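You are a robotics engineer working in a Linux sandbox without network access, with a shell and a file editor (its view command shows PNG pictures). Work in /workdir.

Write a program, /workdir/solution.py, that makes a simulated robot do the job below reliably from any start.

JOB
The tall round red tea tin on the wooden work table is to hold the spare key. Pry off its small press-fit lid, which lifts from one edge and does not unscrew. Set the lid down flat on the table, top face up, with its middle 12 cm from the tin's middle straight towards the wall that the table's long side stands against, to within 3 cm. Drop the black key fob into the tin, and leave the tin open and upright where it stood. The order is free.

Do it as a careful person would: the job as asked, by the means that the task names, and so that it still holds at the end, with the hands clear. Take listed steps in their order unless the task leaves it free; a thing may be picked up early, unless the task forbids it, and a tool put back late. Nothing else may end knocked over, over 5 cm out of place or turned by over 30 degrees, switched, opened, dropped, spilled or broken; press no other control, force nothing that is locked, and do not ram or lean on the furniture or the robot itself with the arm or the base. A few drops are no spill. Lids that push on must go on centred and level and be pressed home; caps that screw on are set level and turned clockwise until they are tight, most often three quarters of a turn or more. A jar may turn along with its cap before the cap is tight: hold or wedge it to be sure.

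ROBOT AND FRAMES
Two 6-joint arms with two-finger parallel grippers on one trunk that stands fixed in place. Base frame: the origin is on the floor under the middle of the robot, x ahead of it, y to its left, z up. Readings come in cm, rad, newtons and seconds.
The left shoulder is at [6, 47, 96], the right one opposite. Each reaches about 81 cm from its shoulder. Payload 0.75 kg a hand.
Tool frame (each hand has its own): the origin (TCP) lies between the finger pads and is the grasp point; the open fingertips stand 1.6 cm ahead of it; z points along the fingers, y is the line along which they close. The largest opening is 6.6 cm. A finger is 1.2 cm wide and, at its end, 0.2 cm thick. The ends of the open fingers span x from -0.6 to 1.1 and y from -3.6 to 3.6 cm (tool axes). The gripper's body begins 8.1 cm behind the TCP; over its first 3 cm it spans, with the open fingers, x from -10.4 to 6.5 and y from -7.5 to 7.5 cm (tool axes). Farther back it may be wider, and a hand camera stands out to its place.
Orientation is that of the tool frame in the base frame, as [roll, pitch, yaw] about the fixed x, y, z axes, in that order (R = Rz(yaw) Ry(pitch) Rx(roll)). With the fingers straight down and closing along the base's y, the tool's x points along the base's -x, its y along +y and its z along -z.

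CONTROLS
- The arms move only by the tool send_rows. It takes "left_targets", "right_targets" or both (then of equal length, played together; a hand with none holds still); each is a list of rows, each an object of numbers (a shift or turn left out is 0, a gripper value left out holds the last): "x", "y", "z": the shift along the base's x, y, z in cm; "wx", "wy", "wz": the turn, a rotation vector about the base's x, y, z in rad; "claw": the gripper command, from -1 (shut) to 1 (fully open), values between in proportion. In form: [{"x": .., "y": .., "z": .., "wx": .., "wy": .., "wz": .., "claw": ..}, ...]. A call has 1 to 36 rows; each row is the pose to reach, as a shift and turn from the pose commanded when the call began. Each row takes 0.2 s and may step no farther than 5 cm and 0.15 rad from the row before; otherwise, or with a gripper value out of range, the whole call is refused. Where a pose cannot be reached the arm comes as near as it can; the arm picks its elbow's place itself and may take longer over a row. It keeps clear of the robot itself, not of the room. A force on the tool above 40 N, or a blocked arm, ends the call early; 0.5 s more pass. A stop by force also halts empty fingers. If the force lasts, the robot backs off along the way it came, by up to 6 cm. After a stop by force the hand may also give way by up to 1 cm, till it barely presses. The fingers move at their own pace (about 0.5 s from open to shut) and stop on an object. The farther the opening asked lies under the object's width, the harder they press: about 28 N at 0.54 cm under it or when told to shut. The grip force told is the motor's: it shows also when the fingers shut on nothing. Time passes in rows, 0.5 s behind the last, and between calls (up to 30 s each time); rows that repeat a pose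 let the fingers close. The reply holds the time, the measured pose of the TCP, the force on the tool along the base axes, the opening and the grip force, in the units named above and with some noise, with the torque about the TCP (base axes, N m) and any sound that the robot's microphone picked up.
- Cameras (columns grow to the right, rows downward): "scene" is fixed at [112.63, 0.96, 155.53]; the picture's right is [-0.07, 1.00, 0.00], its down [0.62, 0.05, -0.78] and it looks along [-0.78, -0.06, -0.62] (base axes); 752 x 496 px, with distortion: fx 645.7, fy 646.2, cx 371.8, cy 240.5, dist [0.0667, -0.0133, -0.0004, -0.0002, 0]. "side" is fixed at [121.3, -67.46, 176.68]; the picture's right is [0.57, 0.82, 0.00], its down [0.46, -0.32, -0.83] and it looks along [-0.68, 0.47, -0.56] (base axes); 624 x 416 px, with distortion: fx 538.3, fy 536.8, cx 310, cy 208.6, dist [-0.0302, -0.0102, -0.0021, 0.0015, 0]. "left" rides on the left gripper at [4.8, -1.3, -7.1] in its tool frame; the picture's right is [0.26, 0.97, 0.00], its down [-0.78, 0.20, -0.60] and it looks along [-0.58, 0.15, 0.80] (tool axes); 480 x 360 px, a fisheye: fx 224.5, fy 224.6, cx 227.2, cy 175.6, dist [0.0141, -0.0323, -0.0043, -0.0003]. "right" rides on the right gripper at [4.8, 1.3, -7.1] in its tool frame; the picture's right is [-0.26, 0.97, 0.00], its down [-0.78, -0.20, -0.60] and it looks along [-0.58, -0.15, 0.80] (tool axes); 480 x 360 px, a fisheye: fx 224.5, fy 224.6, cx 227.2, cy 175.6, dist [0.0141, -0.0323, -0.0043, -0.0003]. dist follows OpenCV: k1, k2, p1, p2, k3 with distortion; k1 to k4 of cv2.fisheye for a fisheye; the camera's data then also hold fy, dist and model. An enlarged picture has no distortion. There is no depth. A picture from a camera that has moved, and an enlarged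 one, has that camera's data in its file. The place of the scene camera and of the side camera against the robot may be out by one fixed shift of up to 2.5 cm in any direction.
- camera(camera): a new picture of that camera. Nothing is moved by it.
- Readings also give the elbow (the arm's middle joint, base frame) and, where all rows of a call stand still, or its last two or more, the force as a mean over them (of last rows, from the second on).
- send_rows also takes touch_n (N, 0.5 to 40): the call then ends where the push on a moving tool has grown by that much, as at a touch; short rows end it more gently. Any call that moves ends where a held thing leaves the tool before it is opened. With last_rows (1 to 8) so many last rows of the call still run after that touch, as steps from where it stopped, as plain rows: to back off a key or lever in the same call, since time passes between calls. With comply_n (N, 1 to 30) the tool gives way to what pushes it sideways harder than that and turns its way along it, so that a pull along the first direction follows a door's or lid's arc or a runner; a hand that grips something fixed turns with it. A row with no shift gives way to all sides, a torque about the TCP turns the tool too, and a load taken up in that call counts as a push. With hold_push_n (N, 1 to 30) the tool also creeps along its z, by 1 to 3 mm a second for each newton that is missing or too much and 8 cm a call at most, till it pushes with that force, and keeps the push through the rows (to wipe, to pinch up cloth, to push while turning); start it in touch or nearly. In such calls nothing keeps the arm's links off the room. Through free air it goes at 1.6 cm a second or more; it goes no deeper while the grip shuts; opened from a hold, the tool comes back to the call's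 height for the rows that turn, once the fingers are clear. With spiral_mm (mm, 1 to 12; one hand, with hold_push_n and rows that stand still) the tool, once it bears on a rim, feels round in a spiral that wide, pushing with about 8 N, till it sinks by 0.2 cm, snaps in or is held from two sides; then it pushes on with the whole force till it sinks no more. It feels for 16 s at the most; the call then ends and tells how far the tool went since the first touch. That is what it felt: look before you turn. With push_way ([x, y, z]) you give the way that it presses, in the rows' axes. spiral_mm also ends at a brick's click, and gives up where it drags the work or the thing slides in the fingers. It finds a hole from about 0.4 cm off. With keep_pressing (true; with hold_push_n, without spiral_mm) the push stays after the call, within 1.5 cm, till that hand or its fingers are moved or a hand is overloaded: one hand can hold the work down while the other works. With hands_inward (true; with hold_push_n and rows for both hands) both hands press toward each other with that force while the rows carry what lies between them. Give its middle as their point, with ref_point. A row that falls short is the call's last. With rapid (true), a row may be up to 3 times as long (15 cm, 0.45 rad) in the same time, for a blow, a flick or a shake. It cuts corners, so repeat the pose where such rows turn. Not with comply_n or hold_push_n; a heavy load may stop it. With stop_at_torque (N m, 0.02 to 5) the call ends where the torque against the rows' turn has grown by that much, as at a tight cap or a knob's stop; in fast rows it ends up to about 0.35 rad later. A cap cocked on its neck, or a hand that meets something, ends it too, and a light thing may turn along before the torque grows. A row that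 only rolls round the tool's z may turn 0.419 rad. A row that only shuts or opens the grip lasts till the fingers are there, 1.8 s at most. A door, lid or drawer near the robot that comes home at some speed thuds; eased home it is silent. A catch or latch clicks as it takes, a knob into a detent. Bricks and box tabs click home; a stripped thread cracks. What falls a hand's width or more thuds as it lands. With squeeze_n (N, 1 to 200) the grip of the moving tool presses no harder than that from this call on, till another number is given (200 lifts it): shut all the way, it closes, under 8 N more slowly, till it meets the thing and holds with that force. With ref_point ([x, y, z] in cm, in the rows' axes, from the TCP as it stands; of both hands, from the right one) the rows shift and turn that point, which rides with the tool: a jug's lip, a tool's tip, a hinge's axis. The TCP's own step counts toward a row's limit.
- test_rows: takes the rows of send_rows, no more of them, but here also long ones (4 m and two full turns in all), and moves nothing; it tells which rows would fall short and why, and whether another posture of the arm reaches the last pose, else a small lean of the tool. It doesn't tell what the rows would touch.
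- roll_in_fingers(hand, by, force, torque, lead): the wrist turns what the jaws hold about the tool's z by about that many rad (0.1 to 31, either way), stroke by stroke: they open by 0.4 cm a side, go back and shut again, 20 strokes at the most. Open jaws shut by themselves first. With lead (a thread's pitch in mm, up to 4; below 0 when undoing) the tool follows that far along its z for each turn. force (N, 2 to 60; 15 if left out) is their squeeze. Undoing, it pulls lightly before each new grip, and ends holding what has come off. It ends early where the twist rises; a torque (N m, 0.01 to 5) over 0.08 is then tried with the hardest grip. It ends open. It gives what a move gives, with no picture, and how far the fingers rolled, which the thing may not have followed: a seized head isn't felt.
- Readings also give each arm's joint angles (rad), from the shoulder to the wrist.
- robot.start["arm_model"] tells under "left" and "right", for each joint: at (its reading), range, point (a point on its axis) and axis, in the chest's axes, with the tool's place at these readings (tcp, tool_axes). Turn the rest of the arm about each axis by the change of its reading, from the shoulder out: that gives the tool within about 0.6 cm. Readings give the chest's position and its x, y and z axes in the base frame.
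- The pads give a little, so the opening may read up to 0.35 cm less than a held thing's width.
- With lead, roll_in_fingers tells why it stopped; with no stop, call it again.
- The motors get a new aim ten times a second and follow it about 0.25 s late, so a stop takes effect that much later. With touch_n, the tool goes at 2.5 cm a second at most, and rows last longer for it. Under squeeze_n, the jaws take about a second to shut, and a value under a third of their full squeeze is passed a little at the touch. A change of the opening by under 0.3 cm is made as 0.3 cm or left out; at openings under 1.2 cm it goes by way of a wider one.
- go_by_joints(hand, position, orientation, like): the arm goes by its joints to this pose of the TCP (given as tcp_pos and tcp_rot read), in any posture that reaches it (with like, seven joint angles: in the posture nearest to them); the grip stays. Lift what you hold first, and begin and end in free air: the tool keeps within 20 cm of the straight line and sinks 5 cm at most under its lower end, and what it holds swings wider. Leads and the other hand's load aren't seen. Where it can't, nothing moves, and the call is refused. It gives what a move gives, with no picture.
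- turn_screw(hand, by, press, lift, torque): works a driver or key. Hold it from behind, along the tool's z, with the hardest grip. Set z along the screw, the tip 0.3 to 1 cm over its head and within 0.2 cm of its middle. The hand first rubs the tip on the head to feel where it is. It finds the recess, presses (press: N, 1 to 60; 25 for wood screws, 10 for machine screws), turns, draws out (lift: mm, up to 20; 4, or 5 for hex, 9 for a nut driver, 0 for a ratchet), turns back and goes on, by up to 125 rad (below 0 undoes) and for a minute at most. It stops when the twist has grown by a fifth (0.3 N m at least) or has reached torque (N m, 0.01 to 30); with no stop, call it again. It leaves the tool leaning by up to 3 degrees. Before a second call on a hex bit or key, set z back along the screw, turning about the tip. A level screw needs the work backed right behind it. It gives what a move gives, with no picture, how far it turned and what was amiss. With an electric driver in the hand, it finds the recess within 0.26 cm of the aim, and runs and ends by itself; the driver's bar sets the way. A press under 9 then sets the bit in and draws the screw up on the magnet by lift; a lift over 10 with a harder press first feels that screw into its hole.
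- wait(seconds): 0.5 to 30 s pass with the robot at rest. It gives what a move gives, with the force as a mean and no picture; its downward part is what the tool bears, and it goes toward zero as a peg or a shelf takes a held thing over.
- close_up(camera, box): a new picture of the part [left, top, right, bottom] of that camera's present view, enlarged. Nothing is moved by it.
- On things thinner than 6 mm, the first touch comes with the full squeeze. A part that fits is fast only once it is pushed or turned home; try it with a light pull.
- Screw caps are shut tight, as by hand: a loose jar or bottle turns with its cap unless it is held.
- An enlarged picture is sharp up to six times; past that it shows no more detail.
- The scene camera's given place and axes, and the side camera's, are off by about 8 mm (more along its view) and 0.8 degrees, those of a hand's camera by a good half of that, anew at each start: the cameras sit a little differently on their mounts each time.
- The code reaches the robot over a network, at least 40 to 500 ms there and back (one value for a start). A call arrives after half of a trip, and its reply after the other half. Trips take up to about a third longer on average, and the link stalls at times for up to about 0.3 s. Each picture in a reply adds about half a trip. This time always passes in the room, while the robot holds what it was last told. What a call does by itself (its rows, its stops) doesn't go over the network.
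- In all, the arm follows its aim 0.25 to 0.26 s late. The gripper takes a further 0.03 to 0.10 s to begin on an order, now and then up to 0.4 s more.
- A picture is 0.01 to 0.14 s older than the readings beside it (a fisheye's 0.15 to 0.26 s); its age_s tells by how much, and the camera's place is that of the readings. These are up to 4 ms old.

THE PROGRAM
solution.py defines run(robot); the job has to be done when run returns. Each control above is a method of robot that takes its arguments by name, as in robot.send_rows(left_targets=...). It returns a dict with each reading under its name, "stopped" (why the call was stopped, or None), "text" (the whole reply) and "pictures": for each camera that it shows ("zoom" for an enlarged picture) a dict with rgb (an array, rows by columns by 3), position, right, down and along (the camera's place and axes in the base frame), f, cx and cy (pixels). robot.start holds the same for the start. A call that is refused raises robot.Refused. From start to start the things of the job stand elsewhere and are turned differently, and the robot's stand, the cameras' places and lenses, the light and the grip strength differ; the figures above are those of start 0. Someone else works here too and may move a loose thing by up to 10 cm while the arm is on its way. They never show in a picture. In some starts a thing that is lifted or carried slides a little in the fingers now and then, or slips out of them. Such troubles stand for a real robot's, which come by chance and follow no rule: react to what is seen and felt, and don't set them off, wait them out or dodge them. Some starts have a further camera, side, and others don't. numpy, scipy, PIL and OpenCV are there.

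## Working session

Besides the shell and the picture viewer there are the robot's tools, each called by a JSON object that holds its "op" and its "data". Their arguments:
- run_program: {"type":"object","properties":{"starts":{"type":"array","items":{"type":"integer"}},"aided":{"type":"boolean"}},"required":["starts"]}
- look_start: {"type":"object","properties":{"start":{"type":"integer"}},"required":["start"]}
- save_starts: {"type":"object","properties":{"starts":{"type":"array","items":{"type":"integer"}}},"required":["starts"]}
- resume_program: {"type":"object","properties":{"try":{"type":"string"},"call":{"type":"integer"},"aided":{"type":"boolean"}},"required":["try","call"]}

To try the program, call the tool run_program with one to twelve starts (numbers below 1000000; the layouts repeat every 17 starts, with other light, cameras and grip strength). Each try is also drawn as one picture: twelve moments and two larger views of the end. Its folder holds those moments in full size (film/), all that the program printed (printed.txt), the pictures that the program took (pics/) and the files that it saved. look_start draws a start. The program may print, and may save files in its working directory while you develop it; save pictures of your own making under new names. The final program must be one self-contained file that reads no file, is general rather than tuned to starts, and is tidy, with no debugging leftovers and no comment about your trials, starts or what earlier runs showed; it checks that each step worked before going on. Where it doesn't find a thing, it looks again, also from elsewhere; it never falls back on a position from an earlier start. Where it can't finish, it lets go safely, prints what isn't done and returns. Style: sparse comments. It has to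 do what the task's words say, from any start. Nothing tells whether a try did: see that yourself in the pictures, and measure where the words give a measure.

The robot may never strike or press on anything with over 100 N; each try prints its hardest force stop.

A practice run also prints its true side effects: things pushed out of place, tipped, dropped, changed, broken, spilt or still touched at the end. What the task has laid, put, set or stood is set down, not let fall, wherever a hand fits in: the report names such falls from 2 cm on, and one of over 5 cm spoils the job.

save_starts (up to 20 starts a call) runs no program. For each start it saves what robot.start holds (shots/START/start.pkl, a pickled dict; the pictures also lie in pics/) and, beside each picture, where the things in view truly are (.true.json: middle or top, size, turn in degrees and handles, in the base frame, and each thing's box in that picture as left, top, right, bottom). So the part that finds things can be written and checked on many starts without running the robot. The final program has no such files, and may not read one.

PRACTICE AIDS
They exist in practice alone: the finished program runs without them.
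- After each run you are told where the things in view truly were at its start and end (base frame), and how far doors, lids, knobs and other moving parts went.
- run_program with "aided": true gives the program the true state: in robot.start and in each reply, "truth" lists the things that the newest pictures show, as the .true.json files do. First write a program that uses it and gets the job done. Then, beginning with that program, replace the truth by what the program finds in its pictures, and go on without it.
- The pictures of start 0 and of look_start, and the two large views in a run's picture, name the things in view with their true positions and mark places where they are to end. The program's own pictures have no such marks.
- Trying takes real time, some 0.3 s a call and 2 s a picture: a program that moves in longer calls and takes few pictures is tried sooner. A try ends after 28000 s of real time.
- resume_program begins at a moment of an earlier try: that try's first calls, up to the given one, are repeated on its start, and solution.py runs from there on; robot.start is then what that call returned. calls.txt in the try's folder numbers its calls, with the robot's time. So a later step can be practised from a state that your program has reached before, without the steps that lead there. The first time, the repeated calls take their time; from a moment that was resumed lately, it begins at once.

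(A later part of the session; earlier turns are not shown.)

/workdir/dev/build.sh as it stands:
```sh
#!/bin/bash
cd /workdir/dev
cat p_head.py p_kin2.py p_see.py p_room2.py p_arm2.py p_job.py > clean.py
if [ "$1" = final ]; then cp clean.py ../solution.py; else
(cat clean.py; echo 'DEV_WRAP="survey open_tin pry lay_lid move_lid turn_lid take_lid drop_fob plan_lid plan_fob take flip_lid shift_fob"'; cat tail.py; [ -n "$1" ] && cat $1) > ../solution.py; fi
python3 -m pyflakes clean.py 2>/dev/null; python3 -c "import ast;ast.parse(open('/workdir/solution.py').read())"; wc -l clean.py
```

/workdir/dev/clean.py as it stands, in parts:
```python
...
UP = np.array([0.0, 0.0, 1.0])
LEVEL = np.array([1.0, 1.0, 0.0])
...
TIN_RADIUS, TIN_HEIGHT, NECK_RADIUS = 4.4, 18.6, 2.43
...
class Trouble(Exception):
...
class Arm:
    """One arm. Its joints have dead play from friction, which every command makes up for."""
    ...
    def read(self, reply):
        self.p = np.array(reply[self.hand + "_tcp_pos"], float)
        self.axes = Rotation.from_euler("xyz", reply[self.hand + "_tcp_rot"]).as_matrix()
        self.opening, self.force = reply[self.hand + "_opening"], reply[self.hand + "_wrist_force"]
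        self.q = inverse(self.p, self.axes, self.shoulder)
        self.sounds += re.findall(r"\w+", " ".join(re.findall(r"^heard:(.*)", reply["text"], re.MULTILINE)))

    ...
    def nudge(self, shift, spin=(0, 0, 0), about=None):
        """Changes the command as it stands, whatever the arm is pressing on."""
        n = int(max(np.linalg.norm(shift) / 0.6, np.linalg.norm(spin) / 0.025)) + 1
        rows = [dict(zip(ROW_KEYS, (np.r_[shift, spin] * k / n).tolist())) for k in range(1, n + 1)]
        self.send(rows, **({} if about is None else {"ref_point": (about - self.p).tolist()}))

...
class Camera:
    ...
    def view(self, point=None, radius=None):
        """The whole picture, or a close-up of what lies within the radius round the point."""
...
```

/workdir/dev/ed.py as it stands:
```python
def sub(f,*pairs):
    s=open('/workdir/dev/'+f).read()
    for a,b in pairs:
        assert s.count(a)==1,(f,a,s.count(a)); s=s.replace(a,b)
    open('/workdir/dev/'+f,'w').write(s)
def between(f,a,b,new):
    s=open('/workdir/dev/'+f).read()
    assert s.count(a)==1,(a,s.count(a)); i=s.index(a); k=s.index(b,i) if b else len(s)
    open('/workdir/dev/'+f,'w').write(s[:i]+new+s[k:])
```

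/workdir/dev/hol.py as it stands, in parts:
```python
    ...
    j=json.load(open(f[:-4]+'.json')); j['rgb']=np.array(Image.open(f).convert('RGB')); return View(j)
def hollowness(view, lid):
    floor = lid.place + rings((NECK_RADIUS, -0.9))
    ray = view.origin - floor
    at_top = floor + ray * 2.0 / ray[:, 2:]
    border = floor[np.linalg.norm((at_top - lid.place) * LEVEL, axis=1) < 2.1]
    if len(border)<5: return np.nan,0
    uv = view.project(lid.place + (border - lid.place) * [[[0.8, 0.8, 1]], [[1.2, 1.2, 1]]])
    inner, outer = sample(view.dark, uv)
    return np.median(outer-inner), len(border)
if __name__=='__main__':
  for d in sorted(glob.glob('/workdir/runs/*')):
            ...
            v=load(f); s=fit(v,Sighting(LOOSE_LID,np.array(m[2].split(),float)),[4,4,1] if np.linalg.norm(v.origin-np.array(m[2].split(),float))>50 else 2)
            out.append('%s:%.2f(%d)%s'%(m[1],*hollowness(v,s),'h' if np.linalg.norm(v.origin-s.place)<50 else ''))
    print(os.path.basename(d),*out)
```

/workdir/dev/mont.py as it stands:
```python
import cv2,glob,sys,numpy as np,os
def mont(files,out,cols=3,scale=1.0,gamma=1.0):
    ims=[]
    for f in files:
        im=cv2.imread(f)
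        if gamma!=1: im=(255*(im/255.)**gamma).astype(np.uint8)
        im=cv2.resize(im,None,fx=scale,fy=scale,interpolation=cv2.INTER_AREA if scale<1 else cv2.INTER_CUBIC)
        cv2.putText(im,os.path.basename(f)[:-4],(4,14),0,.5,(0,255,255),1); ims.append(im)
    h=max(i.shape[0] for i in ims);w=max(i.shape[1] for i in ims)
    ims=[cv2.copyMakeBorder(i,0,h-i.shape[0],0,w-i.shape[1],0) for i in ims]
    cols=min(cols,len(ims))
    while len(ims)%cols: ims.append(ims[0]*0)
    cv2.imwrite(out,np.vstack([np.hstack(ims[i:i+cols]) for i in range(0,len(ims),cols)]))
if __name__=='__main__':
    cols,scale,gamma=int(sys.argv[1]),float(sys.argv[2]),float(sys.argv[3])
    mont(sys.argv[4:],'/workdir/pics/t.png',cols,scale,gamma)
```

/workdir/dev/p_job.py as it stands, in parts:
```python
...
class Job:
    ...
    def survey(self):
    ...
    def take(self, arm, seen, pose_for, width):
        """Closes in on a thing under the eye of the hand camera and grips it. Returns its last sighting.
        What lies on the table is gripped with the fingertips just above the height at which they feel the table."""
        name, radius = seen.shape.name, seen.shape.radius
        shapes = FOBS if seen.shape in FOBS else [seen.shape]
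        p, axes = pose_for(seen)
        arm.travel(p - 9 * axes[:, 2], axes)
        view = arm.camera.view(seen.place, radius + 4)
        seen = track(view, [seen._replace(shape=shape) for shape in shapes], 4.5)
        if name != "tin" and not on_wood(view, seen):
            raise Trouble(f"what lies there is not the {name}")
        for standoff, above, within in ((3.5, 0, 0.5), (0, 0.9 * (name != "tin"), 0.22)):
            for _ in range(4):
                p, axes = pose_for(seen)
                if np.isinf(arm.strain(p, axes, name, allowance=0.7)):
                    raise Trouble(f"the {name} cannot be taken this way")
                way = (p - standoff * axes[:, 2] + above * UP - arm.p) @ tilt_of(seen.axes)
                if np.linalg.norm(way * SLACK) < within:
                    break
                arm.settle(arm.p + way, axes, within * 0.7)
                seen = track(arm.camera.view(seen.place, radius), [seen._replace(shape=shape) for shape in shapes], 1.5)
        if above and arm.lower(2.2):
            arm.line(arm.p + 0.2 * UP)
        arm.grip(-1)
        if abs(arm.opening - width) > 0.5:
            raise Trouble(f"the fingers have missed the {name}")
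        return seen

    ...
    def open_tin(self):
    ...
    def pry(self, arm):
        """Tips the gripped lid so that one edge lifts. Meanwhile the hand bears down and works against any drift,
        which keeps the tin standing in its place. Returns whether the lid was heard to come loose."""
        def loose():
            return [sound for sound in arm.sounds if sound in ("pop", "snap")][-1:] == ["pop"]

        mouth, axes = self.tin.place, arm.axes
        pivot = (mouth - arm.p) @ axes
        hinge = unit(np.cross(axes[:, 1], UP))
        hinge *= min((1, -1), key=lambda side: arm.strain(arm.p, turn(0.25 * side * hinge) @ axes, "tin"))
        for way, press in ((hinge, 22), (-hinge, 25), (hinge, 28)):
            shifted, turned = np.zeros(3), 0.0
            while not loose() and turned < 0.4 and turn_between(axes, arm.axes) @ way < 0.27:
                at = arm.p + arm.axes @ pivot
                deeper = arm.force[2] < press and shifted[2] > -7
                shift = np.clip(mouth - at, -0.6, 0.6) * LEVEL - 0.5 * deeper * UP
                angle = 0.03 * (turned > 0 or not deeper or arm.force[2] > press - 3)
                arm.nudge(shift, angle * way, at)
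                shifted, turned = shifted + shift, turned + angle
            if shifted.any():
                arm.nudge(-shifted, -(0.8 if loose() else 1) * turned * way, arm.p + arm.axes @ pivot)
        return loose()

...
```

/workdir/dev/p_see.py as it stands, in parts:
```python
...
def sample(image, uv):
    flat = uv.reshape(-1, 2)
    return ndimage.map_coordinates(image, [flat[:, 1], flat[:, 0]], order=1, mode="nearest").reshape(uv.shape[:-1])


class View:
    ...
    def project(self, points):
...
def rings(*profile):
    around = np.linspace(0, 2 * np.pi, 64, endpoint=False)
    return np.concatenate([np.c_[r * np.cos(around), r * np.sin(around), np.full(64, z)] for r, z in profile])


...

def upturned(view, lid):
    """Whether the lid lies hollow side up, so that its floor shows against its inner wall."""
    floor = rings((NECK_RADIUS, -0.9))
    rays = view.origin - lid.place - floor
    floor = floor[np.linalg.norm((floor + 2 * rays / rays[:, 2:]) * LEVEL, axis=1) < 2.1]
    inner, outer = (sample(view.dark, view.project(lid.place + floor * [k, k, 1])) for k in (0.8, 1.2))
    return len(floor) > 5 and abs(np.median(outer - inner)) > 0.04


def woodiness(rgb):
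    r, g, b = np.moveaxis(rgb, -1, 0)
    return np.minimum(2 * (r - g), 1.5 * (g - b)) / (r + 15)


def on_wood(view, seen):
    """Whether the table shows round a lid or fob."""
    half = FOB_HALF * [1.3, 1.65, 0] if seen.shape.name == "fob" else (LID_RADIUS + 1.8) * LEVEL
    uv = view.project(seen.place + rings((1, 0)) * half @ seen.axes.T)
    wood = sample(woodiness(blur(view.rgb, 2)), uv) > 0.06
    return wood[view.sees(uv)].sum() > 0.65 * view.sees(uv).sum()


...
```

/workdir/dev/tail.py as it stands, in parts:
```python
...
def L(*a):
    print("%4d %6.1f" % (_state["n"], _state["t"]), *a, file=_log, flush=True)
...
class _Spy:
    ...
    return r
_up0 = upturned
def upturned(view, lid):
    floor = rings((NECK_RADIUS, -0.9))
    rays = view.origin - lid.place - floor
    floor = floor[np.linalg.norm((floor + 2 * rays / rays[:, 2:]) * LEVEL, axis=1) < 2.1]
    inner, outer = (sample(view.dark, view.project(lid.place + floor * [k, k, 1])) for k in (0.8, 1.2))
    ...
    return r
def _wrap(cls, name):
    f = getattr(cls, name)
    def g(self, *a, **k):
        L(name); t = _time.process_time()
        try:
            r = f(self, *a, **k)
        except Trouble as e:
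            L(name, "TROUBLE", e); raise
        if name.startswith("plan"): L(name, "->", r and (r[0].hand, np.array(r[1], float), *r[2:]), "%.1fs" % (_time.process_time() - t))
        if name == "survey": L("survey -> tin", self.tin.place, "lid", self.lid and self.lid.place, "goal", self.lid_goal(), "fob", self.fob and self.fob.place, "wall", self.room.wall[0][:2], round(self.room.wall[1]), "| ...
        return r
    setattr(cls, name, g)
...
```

View /workdir/runs/021_start55/film.png

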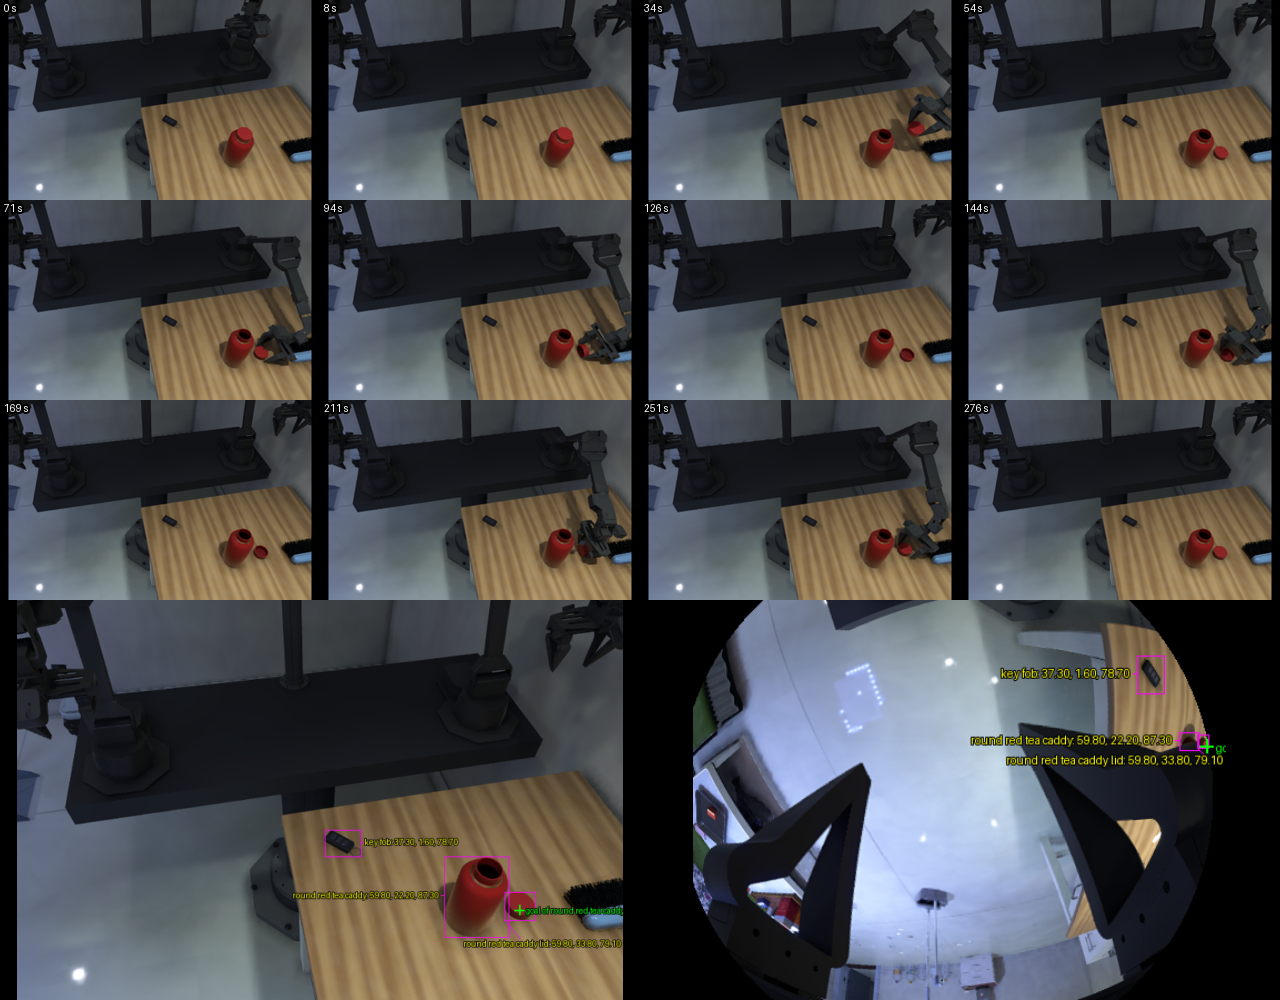

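```bash
cd /workdir; python3 dev/mont.py 3 0.8 1 runs/021_start54/fit055_lid_95.jpg runs/021_start59/fit061_lid_91.jpg runs/021_start57/fit116_lid* runs/021_start57/fit110_lid* runs/021_start55/fit117_lid* runs/021_start55/fit111_lid*
```

```text
(no output)
```

View /workdir/pics/t.png

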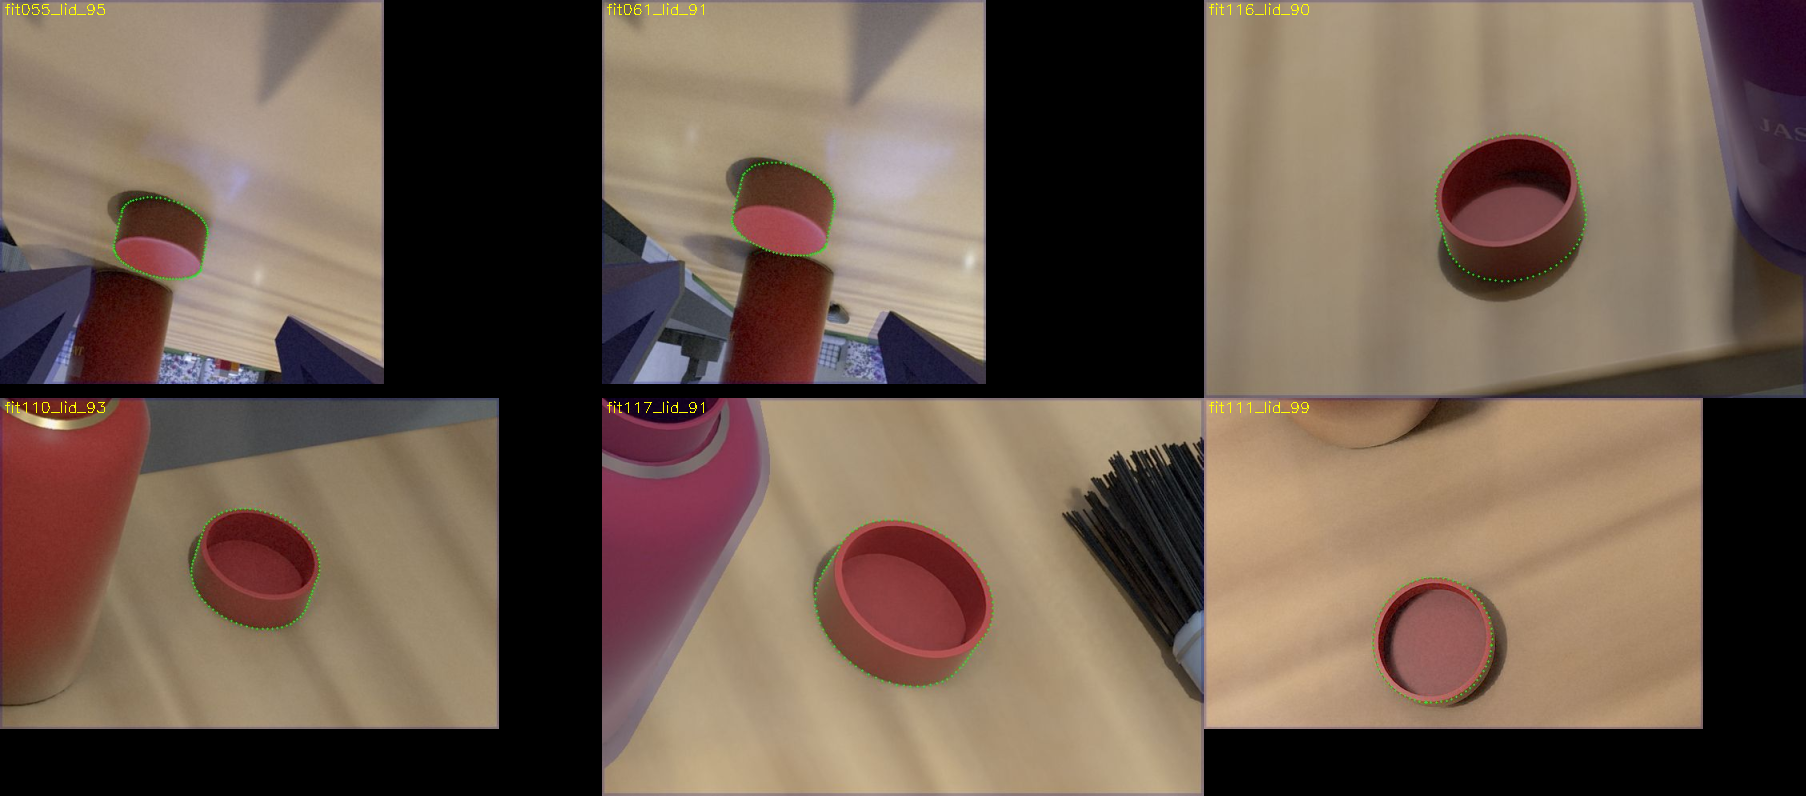

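```bash
cd /workdir/dev; python3 - <<'E'
s=open('hol.py').read()
i=s.index('def hollowness'); k=s.index("if __name__")
s=s[:i]+'''def hollowness(view, lid):
    around = rings((1, 0))
    rays = view.origin - lid.place
    far = around[np.linalg.norm((NECK_RADIUS*around + 2 * rays / rays[2]) * LEVEL, axis=1) < 2.1]
    if len(far)<5: return np.nan,np.nan,0
    rim, wall, floor = (sample(view.dark, view.project(lid.place + r*far+z*UP)) for r,z in ((2.55,1.1),(2.43,0.1),(1.9,-0.9)))
    return np.median(wall-rim), np.median(wall-floor), len(far)
'''+s[k:]
s=s.replace("'%s:%.2f(%d)%s'%(m[1],*hollowness(v,s),","'%.2f/%.2f%s'%(*hollowness(v,s)[:2],")
open('hol.py','w').write(s)
E
python3 hol.py 016
```

```text
016_start18 -0.00/-0.00h -0.00/-0.00h 0.00/-0.00h 0.01/-0.01h 0.03/-0.01h 0.00/-0.00h 0.00/0.00h 0.01/-0.00h 0.02/-0.01h -0.00/-0.00h 0.00/-0.00h 0.01/-0.01h 0.02/-0.01h 0.00/-0.00h
016_start21 -0.01/0.01 -0.01/0.01
016_start23 -0.01/0.01 -0.01/0.01 -0.02/-0.00 -0.02/-0.00 -0.02/-0.00 -0.01/0.00 -0.02/-0.00 -0.02/-0.00 -0.02/-0.00 -0.01/0.00 -0.02/-0.00
016_start24 -0.01/0.01 -0.01/0.00 -0.01/0.00
016_start25 -0.01/0.00 -0.01/0.01
016_start26 -0.00/-0.01 -0.00/-0.01
016_start27 -0.01/0.01 -0.01/0.01
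016_start28 -0.00/0.01 -0.00/0.01
017_start29 -0.01/0.00 -0.01/0.00
017_start30 -0.01/0.00 -0.01/0.01
017_start31 -0.01/0.00 -0.01/0.00
017_start32 -0.01/0.00 -0.01/0.00
017_start33 -0.01/0.00 -0.02/0.00h -0.01/0.01 -0.02/0.00h -0.01/0.01 -0.02/0.00h -0.01/0.01 -0.02/0.00h
017_start36 -0.01/0.00 -0.01/0.00 -0.01/0.00
017_start40 -0.01/0.01 -0.01/0.01
017_start41 -0.01/0.01 -0.01/0.01 -0.01/0.01
018_start42 -0.03/0.00 -0.03/-0.00
018_start43 -0.01/-0.00 -0.01/-0.00
018_start44 -0.00/0.00 -0.00/0.00 -0.00/0.00
018_start45 -0.01/0.00 -0.01/0.00
018_start46 -0.00/0.00 -0.00/0.00 -0.00/-0.00 -0.00/0.00 -0.00/0.00 -0.00/0.00 -0.00/0.00 -0.00/0.00 -0.01/-0.00h -0.02/-0.01h -0.02/-0.00h 0.02/-0.04 0.00/-0.00h 0.01/-0.04 0.00/-0.00h
018_start47 -0.01/0.00 -0.01/0.00
018_start48 -0.01/0.01 -0.01/0.01
018_start49 0.00/0.00 -0.01/0.01 0.00/0.01 -0.01/0.01
018_start50 -0.01/0.01 -0.01/0.00h -0.01/0.01 -0.01/0.00h
018_start51 -0.01/0.01 -0.01/0.01
018_start52 -0.01/0.00 -0.01/0.00
018_start53 -0.01/0.00 -0.01/0.01
019_start46
020_start53 -0.05/0.01h -0.01/-0.00h nan/nanh nan/nanh 0.54/0.27h
021_start54 -0.01/0.00 -0.02/0.04h -0.01/0.00 -0.01/0.01 -0.00/0.01
021_start55 -0.00/0.00 -0.03/-0.00h -0.01/0.04h nan/nanh 0.32/0.18 nan/nan 0.32/0.18 0.43/0.29h 0.49/0.30h 0.47/0.30h 0.32/0.18 0.31/0.28h 0.40/0.35h nan/nanh -0.01/0.00 0.00/-0.00h 0.01/-0.01h 0.03/-0.01h -0.01/0.00
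021_start56 -0.01/0.01 -0.07/-0.00h nan/nanh nan/nanh 0.29/0.15 0.29/0.16 0.42/0.25h 0.45/0.22h 0.49/0.23h 0.29/0.16 0.34/0.28h nan/nanh nan/nanh nan/nanh -0.01/0.01 0.01/0.00h 0.01/-0.00h 0.03/-0.01h -0.01/0.01
021_start57 -0.01/-0.00 -0.01/0.00h nan/nanh nan/nanh 0.48/0.03 0.26/0.13 0.48/0.02
021_start58 -0.00/0.01 -0.01/0.01 -0.02/0.01 -0.01/0.00
021_start59 -0.01/0.00 -0.14/0.00h -0.01/0.00 -0.01/-0.00 -0.01/0.00
```

```bash
cd /workdir/dev; python3 - <<'E'
from ed import *
between('p_see.py','def upturned(view, lid):','def woodiness(rgb):','''def upturned(view, lid):
    """Whether the lid lies hollow side up, so that its far inner wall shows dark under its rim."""
    eye, around = view.origin - lid.place, rings((1, 0))
    far = around[np.linalg.norm((NECK_RADIUS * around + 2 * eye / eye[2]) * LEVEL, axis=1) < 2.1]
    rim, wall = (sample(view.dark, view.project(lid.place + r * far + z * UP)) for r, z in ((2.55, 1.1), (NECK_RADIUS, 0.1)))
    return len(far) > 5 and np.median(wall - rim) > 0.12


''')
sub('p_job.py',('''        if name != "tin" and not on_wood(view, seen):
            raise Trouble(f"what lies there is not the {name}")''','''        if name == "fob" and not on_wood(view, seen):
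            raise Trouble("what lies there is not the fob")'''))
s=open('tail.py').read()
i=s.index('_up0 = upturned'); k=s.index('def _wrap(')
s=s[:i]+'''_up0 = upturned
def upturned(view, lid):
    r = _up0(view, lid); L("  fit upturned", r)
    return r
'''+s[k:]
open('tail.py','w').write(s)
E
./build.sh; grep -h "fit wood" /workdir/runs/01[678]_*/log.txt | awk '{print $5}' | sort | uniq -c; cat lg.sh; ./lg.sh 021_start56 | head -60
```

```text
1078 clean.py
      7 False
    139 True
#!/bin/bash
# lg.sh RUN [what]
f=/workdir/runs/$1*/log.txt
case "$2" in
 pry) awk '/ pry$/{p=1} /set_down/{p=0} p' $f | grep -v "  pic" | sed 's/ F\[[-0-9., ]*\] y[-0-9]* t[0-9]*//' | cut -c1-190;;
 fit) grep -v -e "  rows" -e "  pic" $f | cut -c1-170;;
 *) grep -e " -> " -e TROUBLE -e heard -e stop $f | grep -v -e "rows.* o [0-9.]* *$" -e "rows.* o [0-9.]*  *T\[" | cut -c1-200;;
esac
  15    8.9 survey -> tin [49.93  9.09 96.6 ] lid False goal [49.87 21.09 78.  ] fob [44.47 -1.06 78.71] wall [-0.  1.] 64 | T[52.7, 9.2, 87.3] y-180 t0 L[52.7, 9.2, 95.9] y-180 t0 F[48.5, -0.5, 78.7]
  15    8.9 plan_lid -> ('left', array([-1.31,  0.5 ,  0.  ]), array([49.87, 21.09, 78.  ]), np.float64(-1.832595714594046)) 0.2s
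  46   36.9   rows l 2 [0.31 0.22 0.  ]  -> [52.41  9.1  96.64] [2.92 0.53 1.75] F [ 8. -8. 23.] o 5.28  heard: pop T[52.7, 9.2, 87.3] y-179 t0 L[52.7, 9.2, 96.0] y-178 t5 F[48.5, -0.5, 78.7] y17 t0
  47   38.7   rows l 6 [-0.35 -1.17  3.  ]  -> [52.44  9.22 96.65] [3.07 0.47 1.8 ] F [-19.  12.   0.] o 5.22  heard: snap T[52.5, 9.3, 87.3] y-180 t1 L[52.6, 9.3, 95.9] y-180 t1 F[48.5, -0.5, 78.7] y
  62   52.3   rows l 2 [-0.48 -0.31  0.  ]  -> [52.79  9.44 96.26] [-3.02  0.58  1.86] F [-13.   9.  25.] o 5.25  heard: pop T[52.6, 9.2, 87.3] y180 t1 L[52.8, 9.3, 96.0] y180 t2 F[48.5, -0.5, 78.7] y
  63   55.3   rows l 12 [ 1.12 -0.43  6.5 ]  -> [52.44  9.07 96.27] [-3.12  0.48  1.85] F [-9.  6.  0.] o 5.18  heard: snap T[52.5, 9.1, 87.3] y-179 t0 L[52.5, 9.1, 95.9] y-177 t0 F[48.5, -0.5, 78.7] 
  73   63.6   rows l 2 [0.01 0.11 0.  ]  -> [52.61  9.16 96.17] [3.08 0.56 1.83] F [10. -9. 30.] o 5.18  heard: pop T[52.8, 9.1, 87.3] y-178 t0 L[52.8, 9.1, 95.9] y-176 t0 F[48.5, -0.5, 78.7] y17 t0
 101   92.4 survey -> tin [52.06  9.42 96.6 ] lid [52.   21.04 78.73] goal [52.01 21.42 78.  ] fob [47.13 -0.97 78.71] wall [-0.  1.] 64 | T[52.2, 9.5, 87.3] y180 t0 L[52.6, 21.0, 79.1] y152 t0 F[48.5
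 101   92.4 plan_lid -> ('left', array([-1.57,  0.8 ,  0.  ]), array([52.01, 21.42, 78.  ]), np.float64(-1.5707963267948966)) 0.4s
 162  162.1 survey -> tin [52.06  9.42 96.6 ] lid [50.74 24.64 78.84] goal [52.01 21.42 78.  ] fob None wall [-0.  1.] 64 | T[52.2, 9.5, 87.3] y180 t0 L[51.3, 24.6, 79.1] y70 t180 F[48.5, -0.5, 78.7] 
 162  162.1 plan_lid -> ('left', array([-1.83,  0.5 ,  0.  ]), array([52.01, 21.42, 78.  ]), np.float64(-1.832595714594046)) 0.5s
 200  203.7 survey -> tin [52.05  9.42 96.6 ] lid [51.69 21.55 78.79] goal [52.   21.42 78.  ] fob None wall [-0.  1.] 64 | T[52.2, 9.5, 87.3] y180 t0 L[52.3, 21.5, 79.1] y70 t180 F[48.5, -0.5, 78.7] 
 200  203.7 plan_lid -> ('left', array([-1.57,  0.8 ,  0.  ]), array([51.69, 21.55, 78.  ]), np.float64(-1.5707963267948966)) 0.8s
 260  275.0 survey -> tin [52.05  9.41 96.6 ] lid [51.26 23.93 78.73] goal [52.   21.41 78.  ] fob None wall [-0.  1.] 64 | T[52.2, 9.5, 87.3] y180 t0 L[51.9, 23.9, 79.1] y120 t0 F[48.5, -0.5, 78.7] y
 260  275.0 plan_lid -> ('left', array([-1.83,  0.5 ,  0.  ]), array([52.  , 21.41, 78.  ]), np.float64(-1.832595714594046)) 0.4s
 297  313.6 survey -> tin [52.05  9.42 96.6 ] lid [51.55 21.65 78.74] goal [52.   21.42 78.  ] fob None wall [-0.  1.] 64 | T[52.2, 9.5, 87.3] y180 t0 L[52.1, 21.6, 79.1] y121 t0 F[48.5, -0.5, 78.7] y
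```

```bash
cd /workdir/dev; ./lg.sh 021_start56 pry | head -64 | cut -c1-185
```

```text
  36   27.7 pry
  37   28.5   rows l 1 [ 0.   0.  -0.5]  -> [52.63  9.2  96.78] [3.12 0.48 1.82] F [ 4. -3. 10.] o 5.18  T[52.7, 9.2, 87.3] y-180 t0 L[52.7, 9.2, 95.9] y-180 t0
  38   29.3   rows l 1 [-0.02  0.02 -0.5 ]  -> [52.69  9.02 96.78] [3.12 0.5  1.82] F [16. -8. 17.] o 5.18  T[52.7, 9.1, 87.3] y-180 t1 L[52.8, 9.0, 95.9] y-180 t0
  39   30.1   rows l 1 [-0.08  0.21 -0.5 ]  -> [52.61  9.1  96.76] [3.12 0.51 1.82] F [13. -7. 18.] o 5.18  T[52.7, 9.1, 87.3] y-180 t0 L[52.7, 9.1, 95.9] y-179 t0
  40   30.8   rows l 1 [-0.01  0.13 -0.5 ]  -> [52.58  9.14 96.74] [3.11 0.52 1.82] F [13. -8. 22.] o 5.18  T[52.7, 9.1, 87.3] y-180 t0 L[52.7, 9.1, 95.9] y-179 t0
  41   31.8   rows l 2 [ 0.02  0.1  -0.5 ]  -> [52.57  9.13 96.67] [3.08 0.53 1.82] F [11. -6. 21.] o 5.18  T[52.7, 9.1, 87.3] y-179 t0 L[52.7, 9.1, 95.9] y-179 t0
  42   32.9   rows l 2 [ 0.01  0.11 -0.5 ]  -> [52.57  9.13 96.59] [3.04 0.53 1.8 ] F [10. -6. 22.] o 5.25  T[52.7, 9.1, 87.3] y-180 t0 L[52.7, 9.1, 95.9] y-178 t0
  43   33.9   rows l 2 [-0.01  0.11  0.  ]  -> [52.5   9.1  96.52] [3.   0.53 1.78] F [11. -8. 24.] o 5.28  T[52.7, 9.1, 87.3] y-180 t0 L[52.7, 9.1, 95.9] y-178 t0
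  44   34.8   rows l 2 [0.04 0.14 0.  ]  -> [52.45  9.1  96.5 ] [2.99 0.54 1.78] F [12. -8. 23.] o 5.31  T[52.7, 9.1, 87.3] y-179 t0 L[52.7, 9.1, 95.9] y-178 t0
  45   35.8   rows l 2 [0.08 0.14 0.  ]  -> [52.21  9.02 96.54] [2.97 0.54 1.78] F [ 9. -8. 23.] o 5.31  T[52.6, 9.1, 87.4] y-179 t1 L[52.5, 9.0, 96.0] y-177 t1
  46   36.9   rows l 2 [0.31 0.22 0.  ]  -> [52.41  9.1  96.64] [2.92 0.53 1.75] F [ 8. -8. 23.] o 5.28  heard: pop T[52.7, 9.2, 87.3] y-179 t0 L[52.7, 9.2, 96.0] y-178 t5
  47   38.7   rows l 6 [-0.35 -1.17  3.  ]  -> [52.44  9.22 96.65] [3.07 0.47 1.8 ] F [-19.  12.   0.] o 5.22  heard: snap T[52.5, 9.3, 87.3] y-180 t1 L[52.6, 9.3, 95.9] y-180 t1
  48   39.4   rows l 1 [ 0.15 -0.01 -0.5 ]  -> [52.49  9.21 96.65] [3.08 0.48 1.8 ] F [-17.  12.   1.] o 5.22  T[52.5, 9.2, 87.4] y-179 t1 L[52.6, 9.2, 95.9] y-180 t1
  49   40.2   rows l 1 [ 0.1  0.  -0.5]  -> [52.63  9.04 96.66] [3.07 0.48 1.8 ] F [ 2. -2. 10.] o 5.22  T[52.6, 9.1, 87.4] y-179 t1 L[52.8, 9.1, 96.0] y-179 t1
  50   41.0   rows l 1 [-0.04  0.18 -0.5 ]  -> [52.66  8.88 96.65] [3.07 0.5  1.8 ] F [12. -9. 18.] o 5.22  T[52.7, 9.0, 87.4] y-179 t1 L[52.8, 8.9, 96.0] y-179 t1
  51   42.0   rows l 2 [-0.08  0.35 -0.5 ]  -> [52.52  9.02 96.6 ] [3.07 0.51 1.8 ] F [11. -9. 19.] o 5.22  T[52.6, 9.0, 87.3] y-179 t0 L[52.7, 9.0, 95.9] y-179 t0
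  52   42.8   rows l 1 [ 0.06  0.21 -0.5 ]  -> [52.49  9.04 96.58] [3.07 0.52 1.8 ] F [10. -9. 22.] o 5.22  T[52.6, 9.1, 87.3] y-178 t0 L[52.6, 9.0, 95.9] y-179 t0
  53   43.5   rows l 1 [ 0.09  0.19 -0.5 ]  -> [52.47  9.05 96.56] [3.06 0.53 1.8 ] F [ 8. -8. 25.] o 5.22  T[52.6, 9.1, 87.3] y-178 t0 L[52.6, 9.0, 95.9] y-178 t0
  54   44.5   rows l 2 [0.11 0.19 0.  ]  -> [52.44  9.16 96.49] [3.09 0.53 1.8 ] F [-18.   6.  12.] o 5.18  T[52.6, 9.1, 87.3] y-178 t0 L[52.6, 9.1, 95.9] y-179 t0
  55   45.5   rows l 2 [ 0.15  0.08 -0.5 ]  -> [52.62  9.26 96.48] [3.11 0.54 1.81] F [-19.   7.  14.] o 5.18  T[52.6, 9.2, 87.3] y-179 t1 L[52.7, 9.2, 95.9] y-179 t1
  56   46.5   rows l 2 [-0.02 -0.01 -0.5 ]  -> [52.72  9.26 96.39] [-3.14  0.54  1.83] F [-20.   8.  15.] o 5.18  T[52.7, 9.1, 87.4] y-179 t1 L[52.8, 9.2, 96.0] y-179 t1
  57   47.4   rows l 2 [-0.11 -0.   -0.5 ]  -> [52.74  9.24 96.32] [-3.11  0.55  1.84] F [-22.   8.  16.] o 5.18  T[52.7, 9.1, 87.4] y-179 t1 L[52.8, 9.2, 95.9] y-179 t1
  58   48.4   rows l 2 [-0.12  0.02 -0.5 ]  -> [52.77  9.26 96.25] [-3.09  0.56  1.85] F [-21.   9.  17.] o 5.18  T[52.7, 9.2, 87.4] y-179 t1 L[52.8, 9.2, 96.0] y-179 t1
  59   49.4   rows l 2 [-0.13  0.01 -0.5 ]  -> [53.01  9.46 96.28] [-3.07  0.57  1.85] F [-17.   8.  22.] o 5.18  T[52.8, 9.3, 87.4] y-179 t2 L[53.0, 9.4, 96.0] y-179 t2
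  60   50.4   rows l 2 [-0.37 -0.18 -0.5 ]  -> [53.06  9.56 96.28] [-3.06  0.57  1.85] F [-20.  12.  22.] o 5.18  T[52.8, 9.3, 87.4] y-179 t2 L[53.1, 9.5, 96.0] y-180 t2
  61   51.4   rows l 2 [-0.41 -0.28 -0.5 ]  -> [53.13  9.59 96.3 ] [-3.05  0.58  1.86] F [-14.  10.  26.] o 5.18  T[52.9, 9.3, 87.4] y-180 t2 L[53.2, 9.5, 96.0] y-180 t2
  62   52.3   rows l 2 [-0.48 -0.31  0.  ]  -> [52.79  9.44 96.26] [-3.02  0.58  1.86] F [-13.   9.  25.] o 5.25  heard: pop T[52.6, 9.2, 87.3] y180 t1 L[52.8, 9.3, 96.0] y180 t2
  63   55.3   rows l 12 [ 1.12 -0.43  6.5 ]  -> [52.44  9.07 96.27] [-3.12  0.48  1.85] F [-9.  6.  0.] o 5.18  heard: snap T[52.5, 9.1, 87.3] y-179 t0 L[52.5, 9.1, 95.9] y-177 t0
  64   56.1   rows l 1 [ 0.19  0.16 -0.5 ]  -> [52.44  9.07 96.28] [-3.12  0.48  1.85] F [-2. -1.  6.] o 5.18  T[52.5, 9.1, 87.3] y-179 t0 L[52.5, 9.1, 95.9] y-177 t0
  65   56.9   rows l 1 [ 0.19  0.16 -0.5 ]  -> [52.59  9.04 96.25] [-3.13  0.48  1.84] F [ 8. -6. 12.] o 5.18  T[52.6, 9.1, 87.3] y-179 t0 L[52.6, 9.1, 95.9] y-178 t0
  66   57.6   rows l 1 [ 0.03  0.19 -0.5 ]  -> [52.7   9.   96.25] [-3.13  0.5   1.84] F [ 13. -10.  16.] o 5.18  T[52.7, 9.1, 87.3] y-180 t0 L[52.7, 9.0, 95.9] y-178 t0
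  67   58.4   rows l 1 [-0.08  0.23 -0.5 ]  -> [52.59  9.09 96.2 ] [-3.14  0.51  1.84] F [ 12. -11.  19.] o 5.18  T[52.7, 9.1, 87.3] y-180 t0 L[52.7, 9.1, 95.9] y-178 t0
  68   59.2   rows l 1 [ 0.03  0.15 -0.5 ]  -> [52.6   9.09 96.18] [3.14 0.52 1.83] F [ 13. -11.  19.] o 5.18  T[52.7, 9.1, 87.3] y-180 t0 L[52.7, 9.1, 95.9] y-178 t0
  69   60.0   rows l 1 [ 0.01  0.15 -0.5 ]  -> [52.6   9.11 96.16] [3.13 0.53 1.83] F [ 12. -11.  22.] o 5.18  T[52.7, 9.1, 87.3] y-180 t0 L[52.7, 9.1, 95.9] y-178 t0
  70   60.8   rows l 1 [ 0.01  0.14 -0.5 ]  -> [52.61  9.12 96.13] [3.13 0.54 1.83] F [ 12. -10.  23.] o 5.18  T[52.7, 9.1, 87.3] y-180 t0 L[52.7, 9.1, 95.9] y-178 t0
  71   61.5   rows l 1 [-0.    0.13 -0.5 ]  -> [52.59  9.13 96.11] [3.12 0.54 1.83] F [ 13. -13.  27.] o 5.18  T[52.7, 9.1, 87.3] y-180 t0 L[52.7, 9.1, 95.9] y-178 t0
  72   62.5   rows l 2 [ 0.01  0.12 -0.5 ]  -> [52.58  9.15 96.1 ] [3.11 0.56 1.84] F [ 11. -10.  31.] o 5.18  T[52.7, 9.1, 87.3] y-179 t0 L[52.7, 9.1, 95.9] y-177 t0
  73   63.6   rows l 2 [0.01 0.11 0.  ]  -> [52.61  9.16 96.17] [3.08 0.56 1.83] F [10. -9. 30.] o 5.18  heard: pop T[52.8, 9.1, 87.3] y-178 t0 L[52.8, 9.1, 95.9] y-176 t0
  74   65.8   rows l 8 [-0.4  -1.53  4.5 ]  -> [52.41  9.31 96.46] [3.13 0.47 1.83] F [-20.  14.  -0.] o 5.18  T[52.3, 9.4, 87.4] y179 t1 L[52.5, 9.4, 96.1] y-179 t2
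  75   66.9   rows l 3 [ 0.05 -0.04  3.88]  -> [52.59  9.12 98.07] [3.13 0.48 1.83] F [-3.  2. -8.] o 5.18  T[52.4, 9.3, 87.4] y179 t1 L[52.7, 9.2, 97.8] y-179 t1
  76   67.9   rows l 2 [-0.02  0.13  1.71]  -> [52.55  9.13 99.64] [3.13 0.48 1.82] F [-3.  1. -8.] o 5.18  
  77   67.9   fit tin [52.06  9.42 96.41] moved [-0.47  0.35  0.21] up [-0.01 -0.03  1.  ] s 0.82 m 0.90 d 0.03
```

```bash
cd /workdir/runs; for d in 01[678]_* 021_*; do echo -n "$d: "; grep -o "heard: [a-z, ]*" $d/log.txt | tr '\n' ' ' | sed 's/heard: //g'; awk '/ pry$/{p=1} /set_down/{p=0} p' $d/log.txt | grep -c "  rows"; done
```

```text
016_start18: pop  thud  5
016_start21: pop  thud  4
016_start23: pop  8
016_start24: pop  7
016_start25: pop  thud  8
016_start26: pop  thud  16
016_start27: pop  thud  26
016_start28: pop  thud  11
017_start29: pop  thud  22
017_start30: pop  thud  10
017_start31: pop  thud  10
017_start32: pop  thud  12
017_start33: pop  thud  12
017_start36: pop  thud  11
017_start40: pop  snap  pop  thud  18
017_start41: pop  thud  9
018_start42: pop  thud  10
018_start43: pop  thud  11
018_start44: pop  thud  4
018_start45: pop  thud  12
018_start46: pop  thud  18
018_start47: pop  thud  10
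018_start48: pop  thud  10
018_start49: pop  thud  11
018_start50: pop  thud  18
018_start51: pop  thud  21
018_start52: pop  thud  19
018_start53: pop  thud  11
021_start54: pop  8
021_start55: pop  11
021_start56: pop  snap  pop  snap  pop  40
021_start57: pop  8
021_start58: pop  7
021_start59: pop  10
```

```bash
cd /workdir/dev; cp p_job.py p_job_v4.py; python3 - <<'E'
from ed import *
sub('p_job.py',('''            if shifted.any():
                arm.nudge(-shifted, -(0.8 if loose() else 1) * turned * way, arm.p + arm.axes @ pivot)
''','''            for share in (0.15, 0.65 if loose() else 0.85) * bool(shifted.any()):
                arm.nudge(-shifted / 2, -share * turned * way, arm.p + arm.axes @ pivot)
'''))
E
cat > x.py <<'E'

def run(robot):
    j=Job(_Spy(robot))
    j.survey()
    def stop(*a,**k): raise Trouble("stop here")
    Arm.set_down=stop
    try: j.open_tin()
    except Trouble as e: print(e)
E
./build.sh x.py
```

```text
1078 clean.py
```

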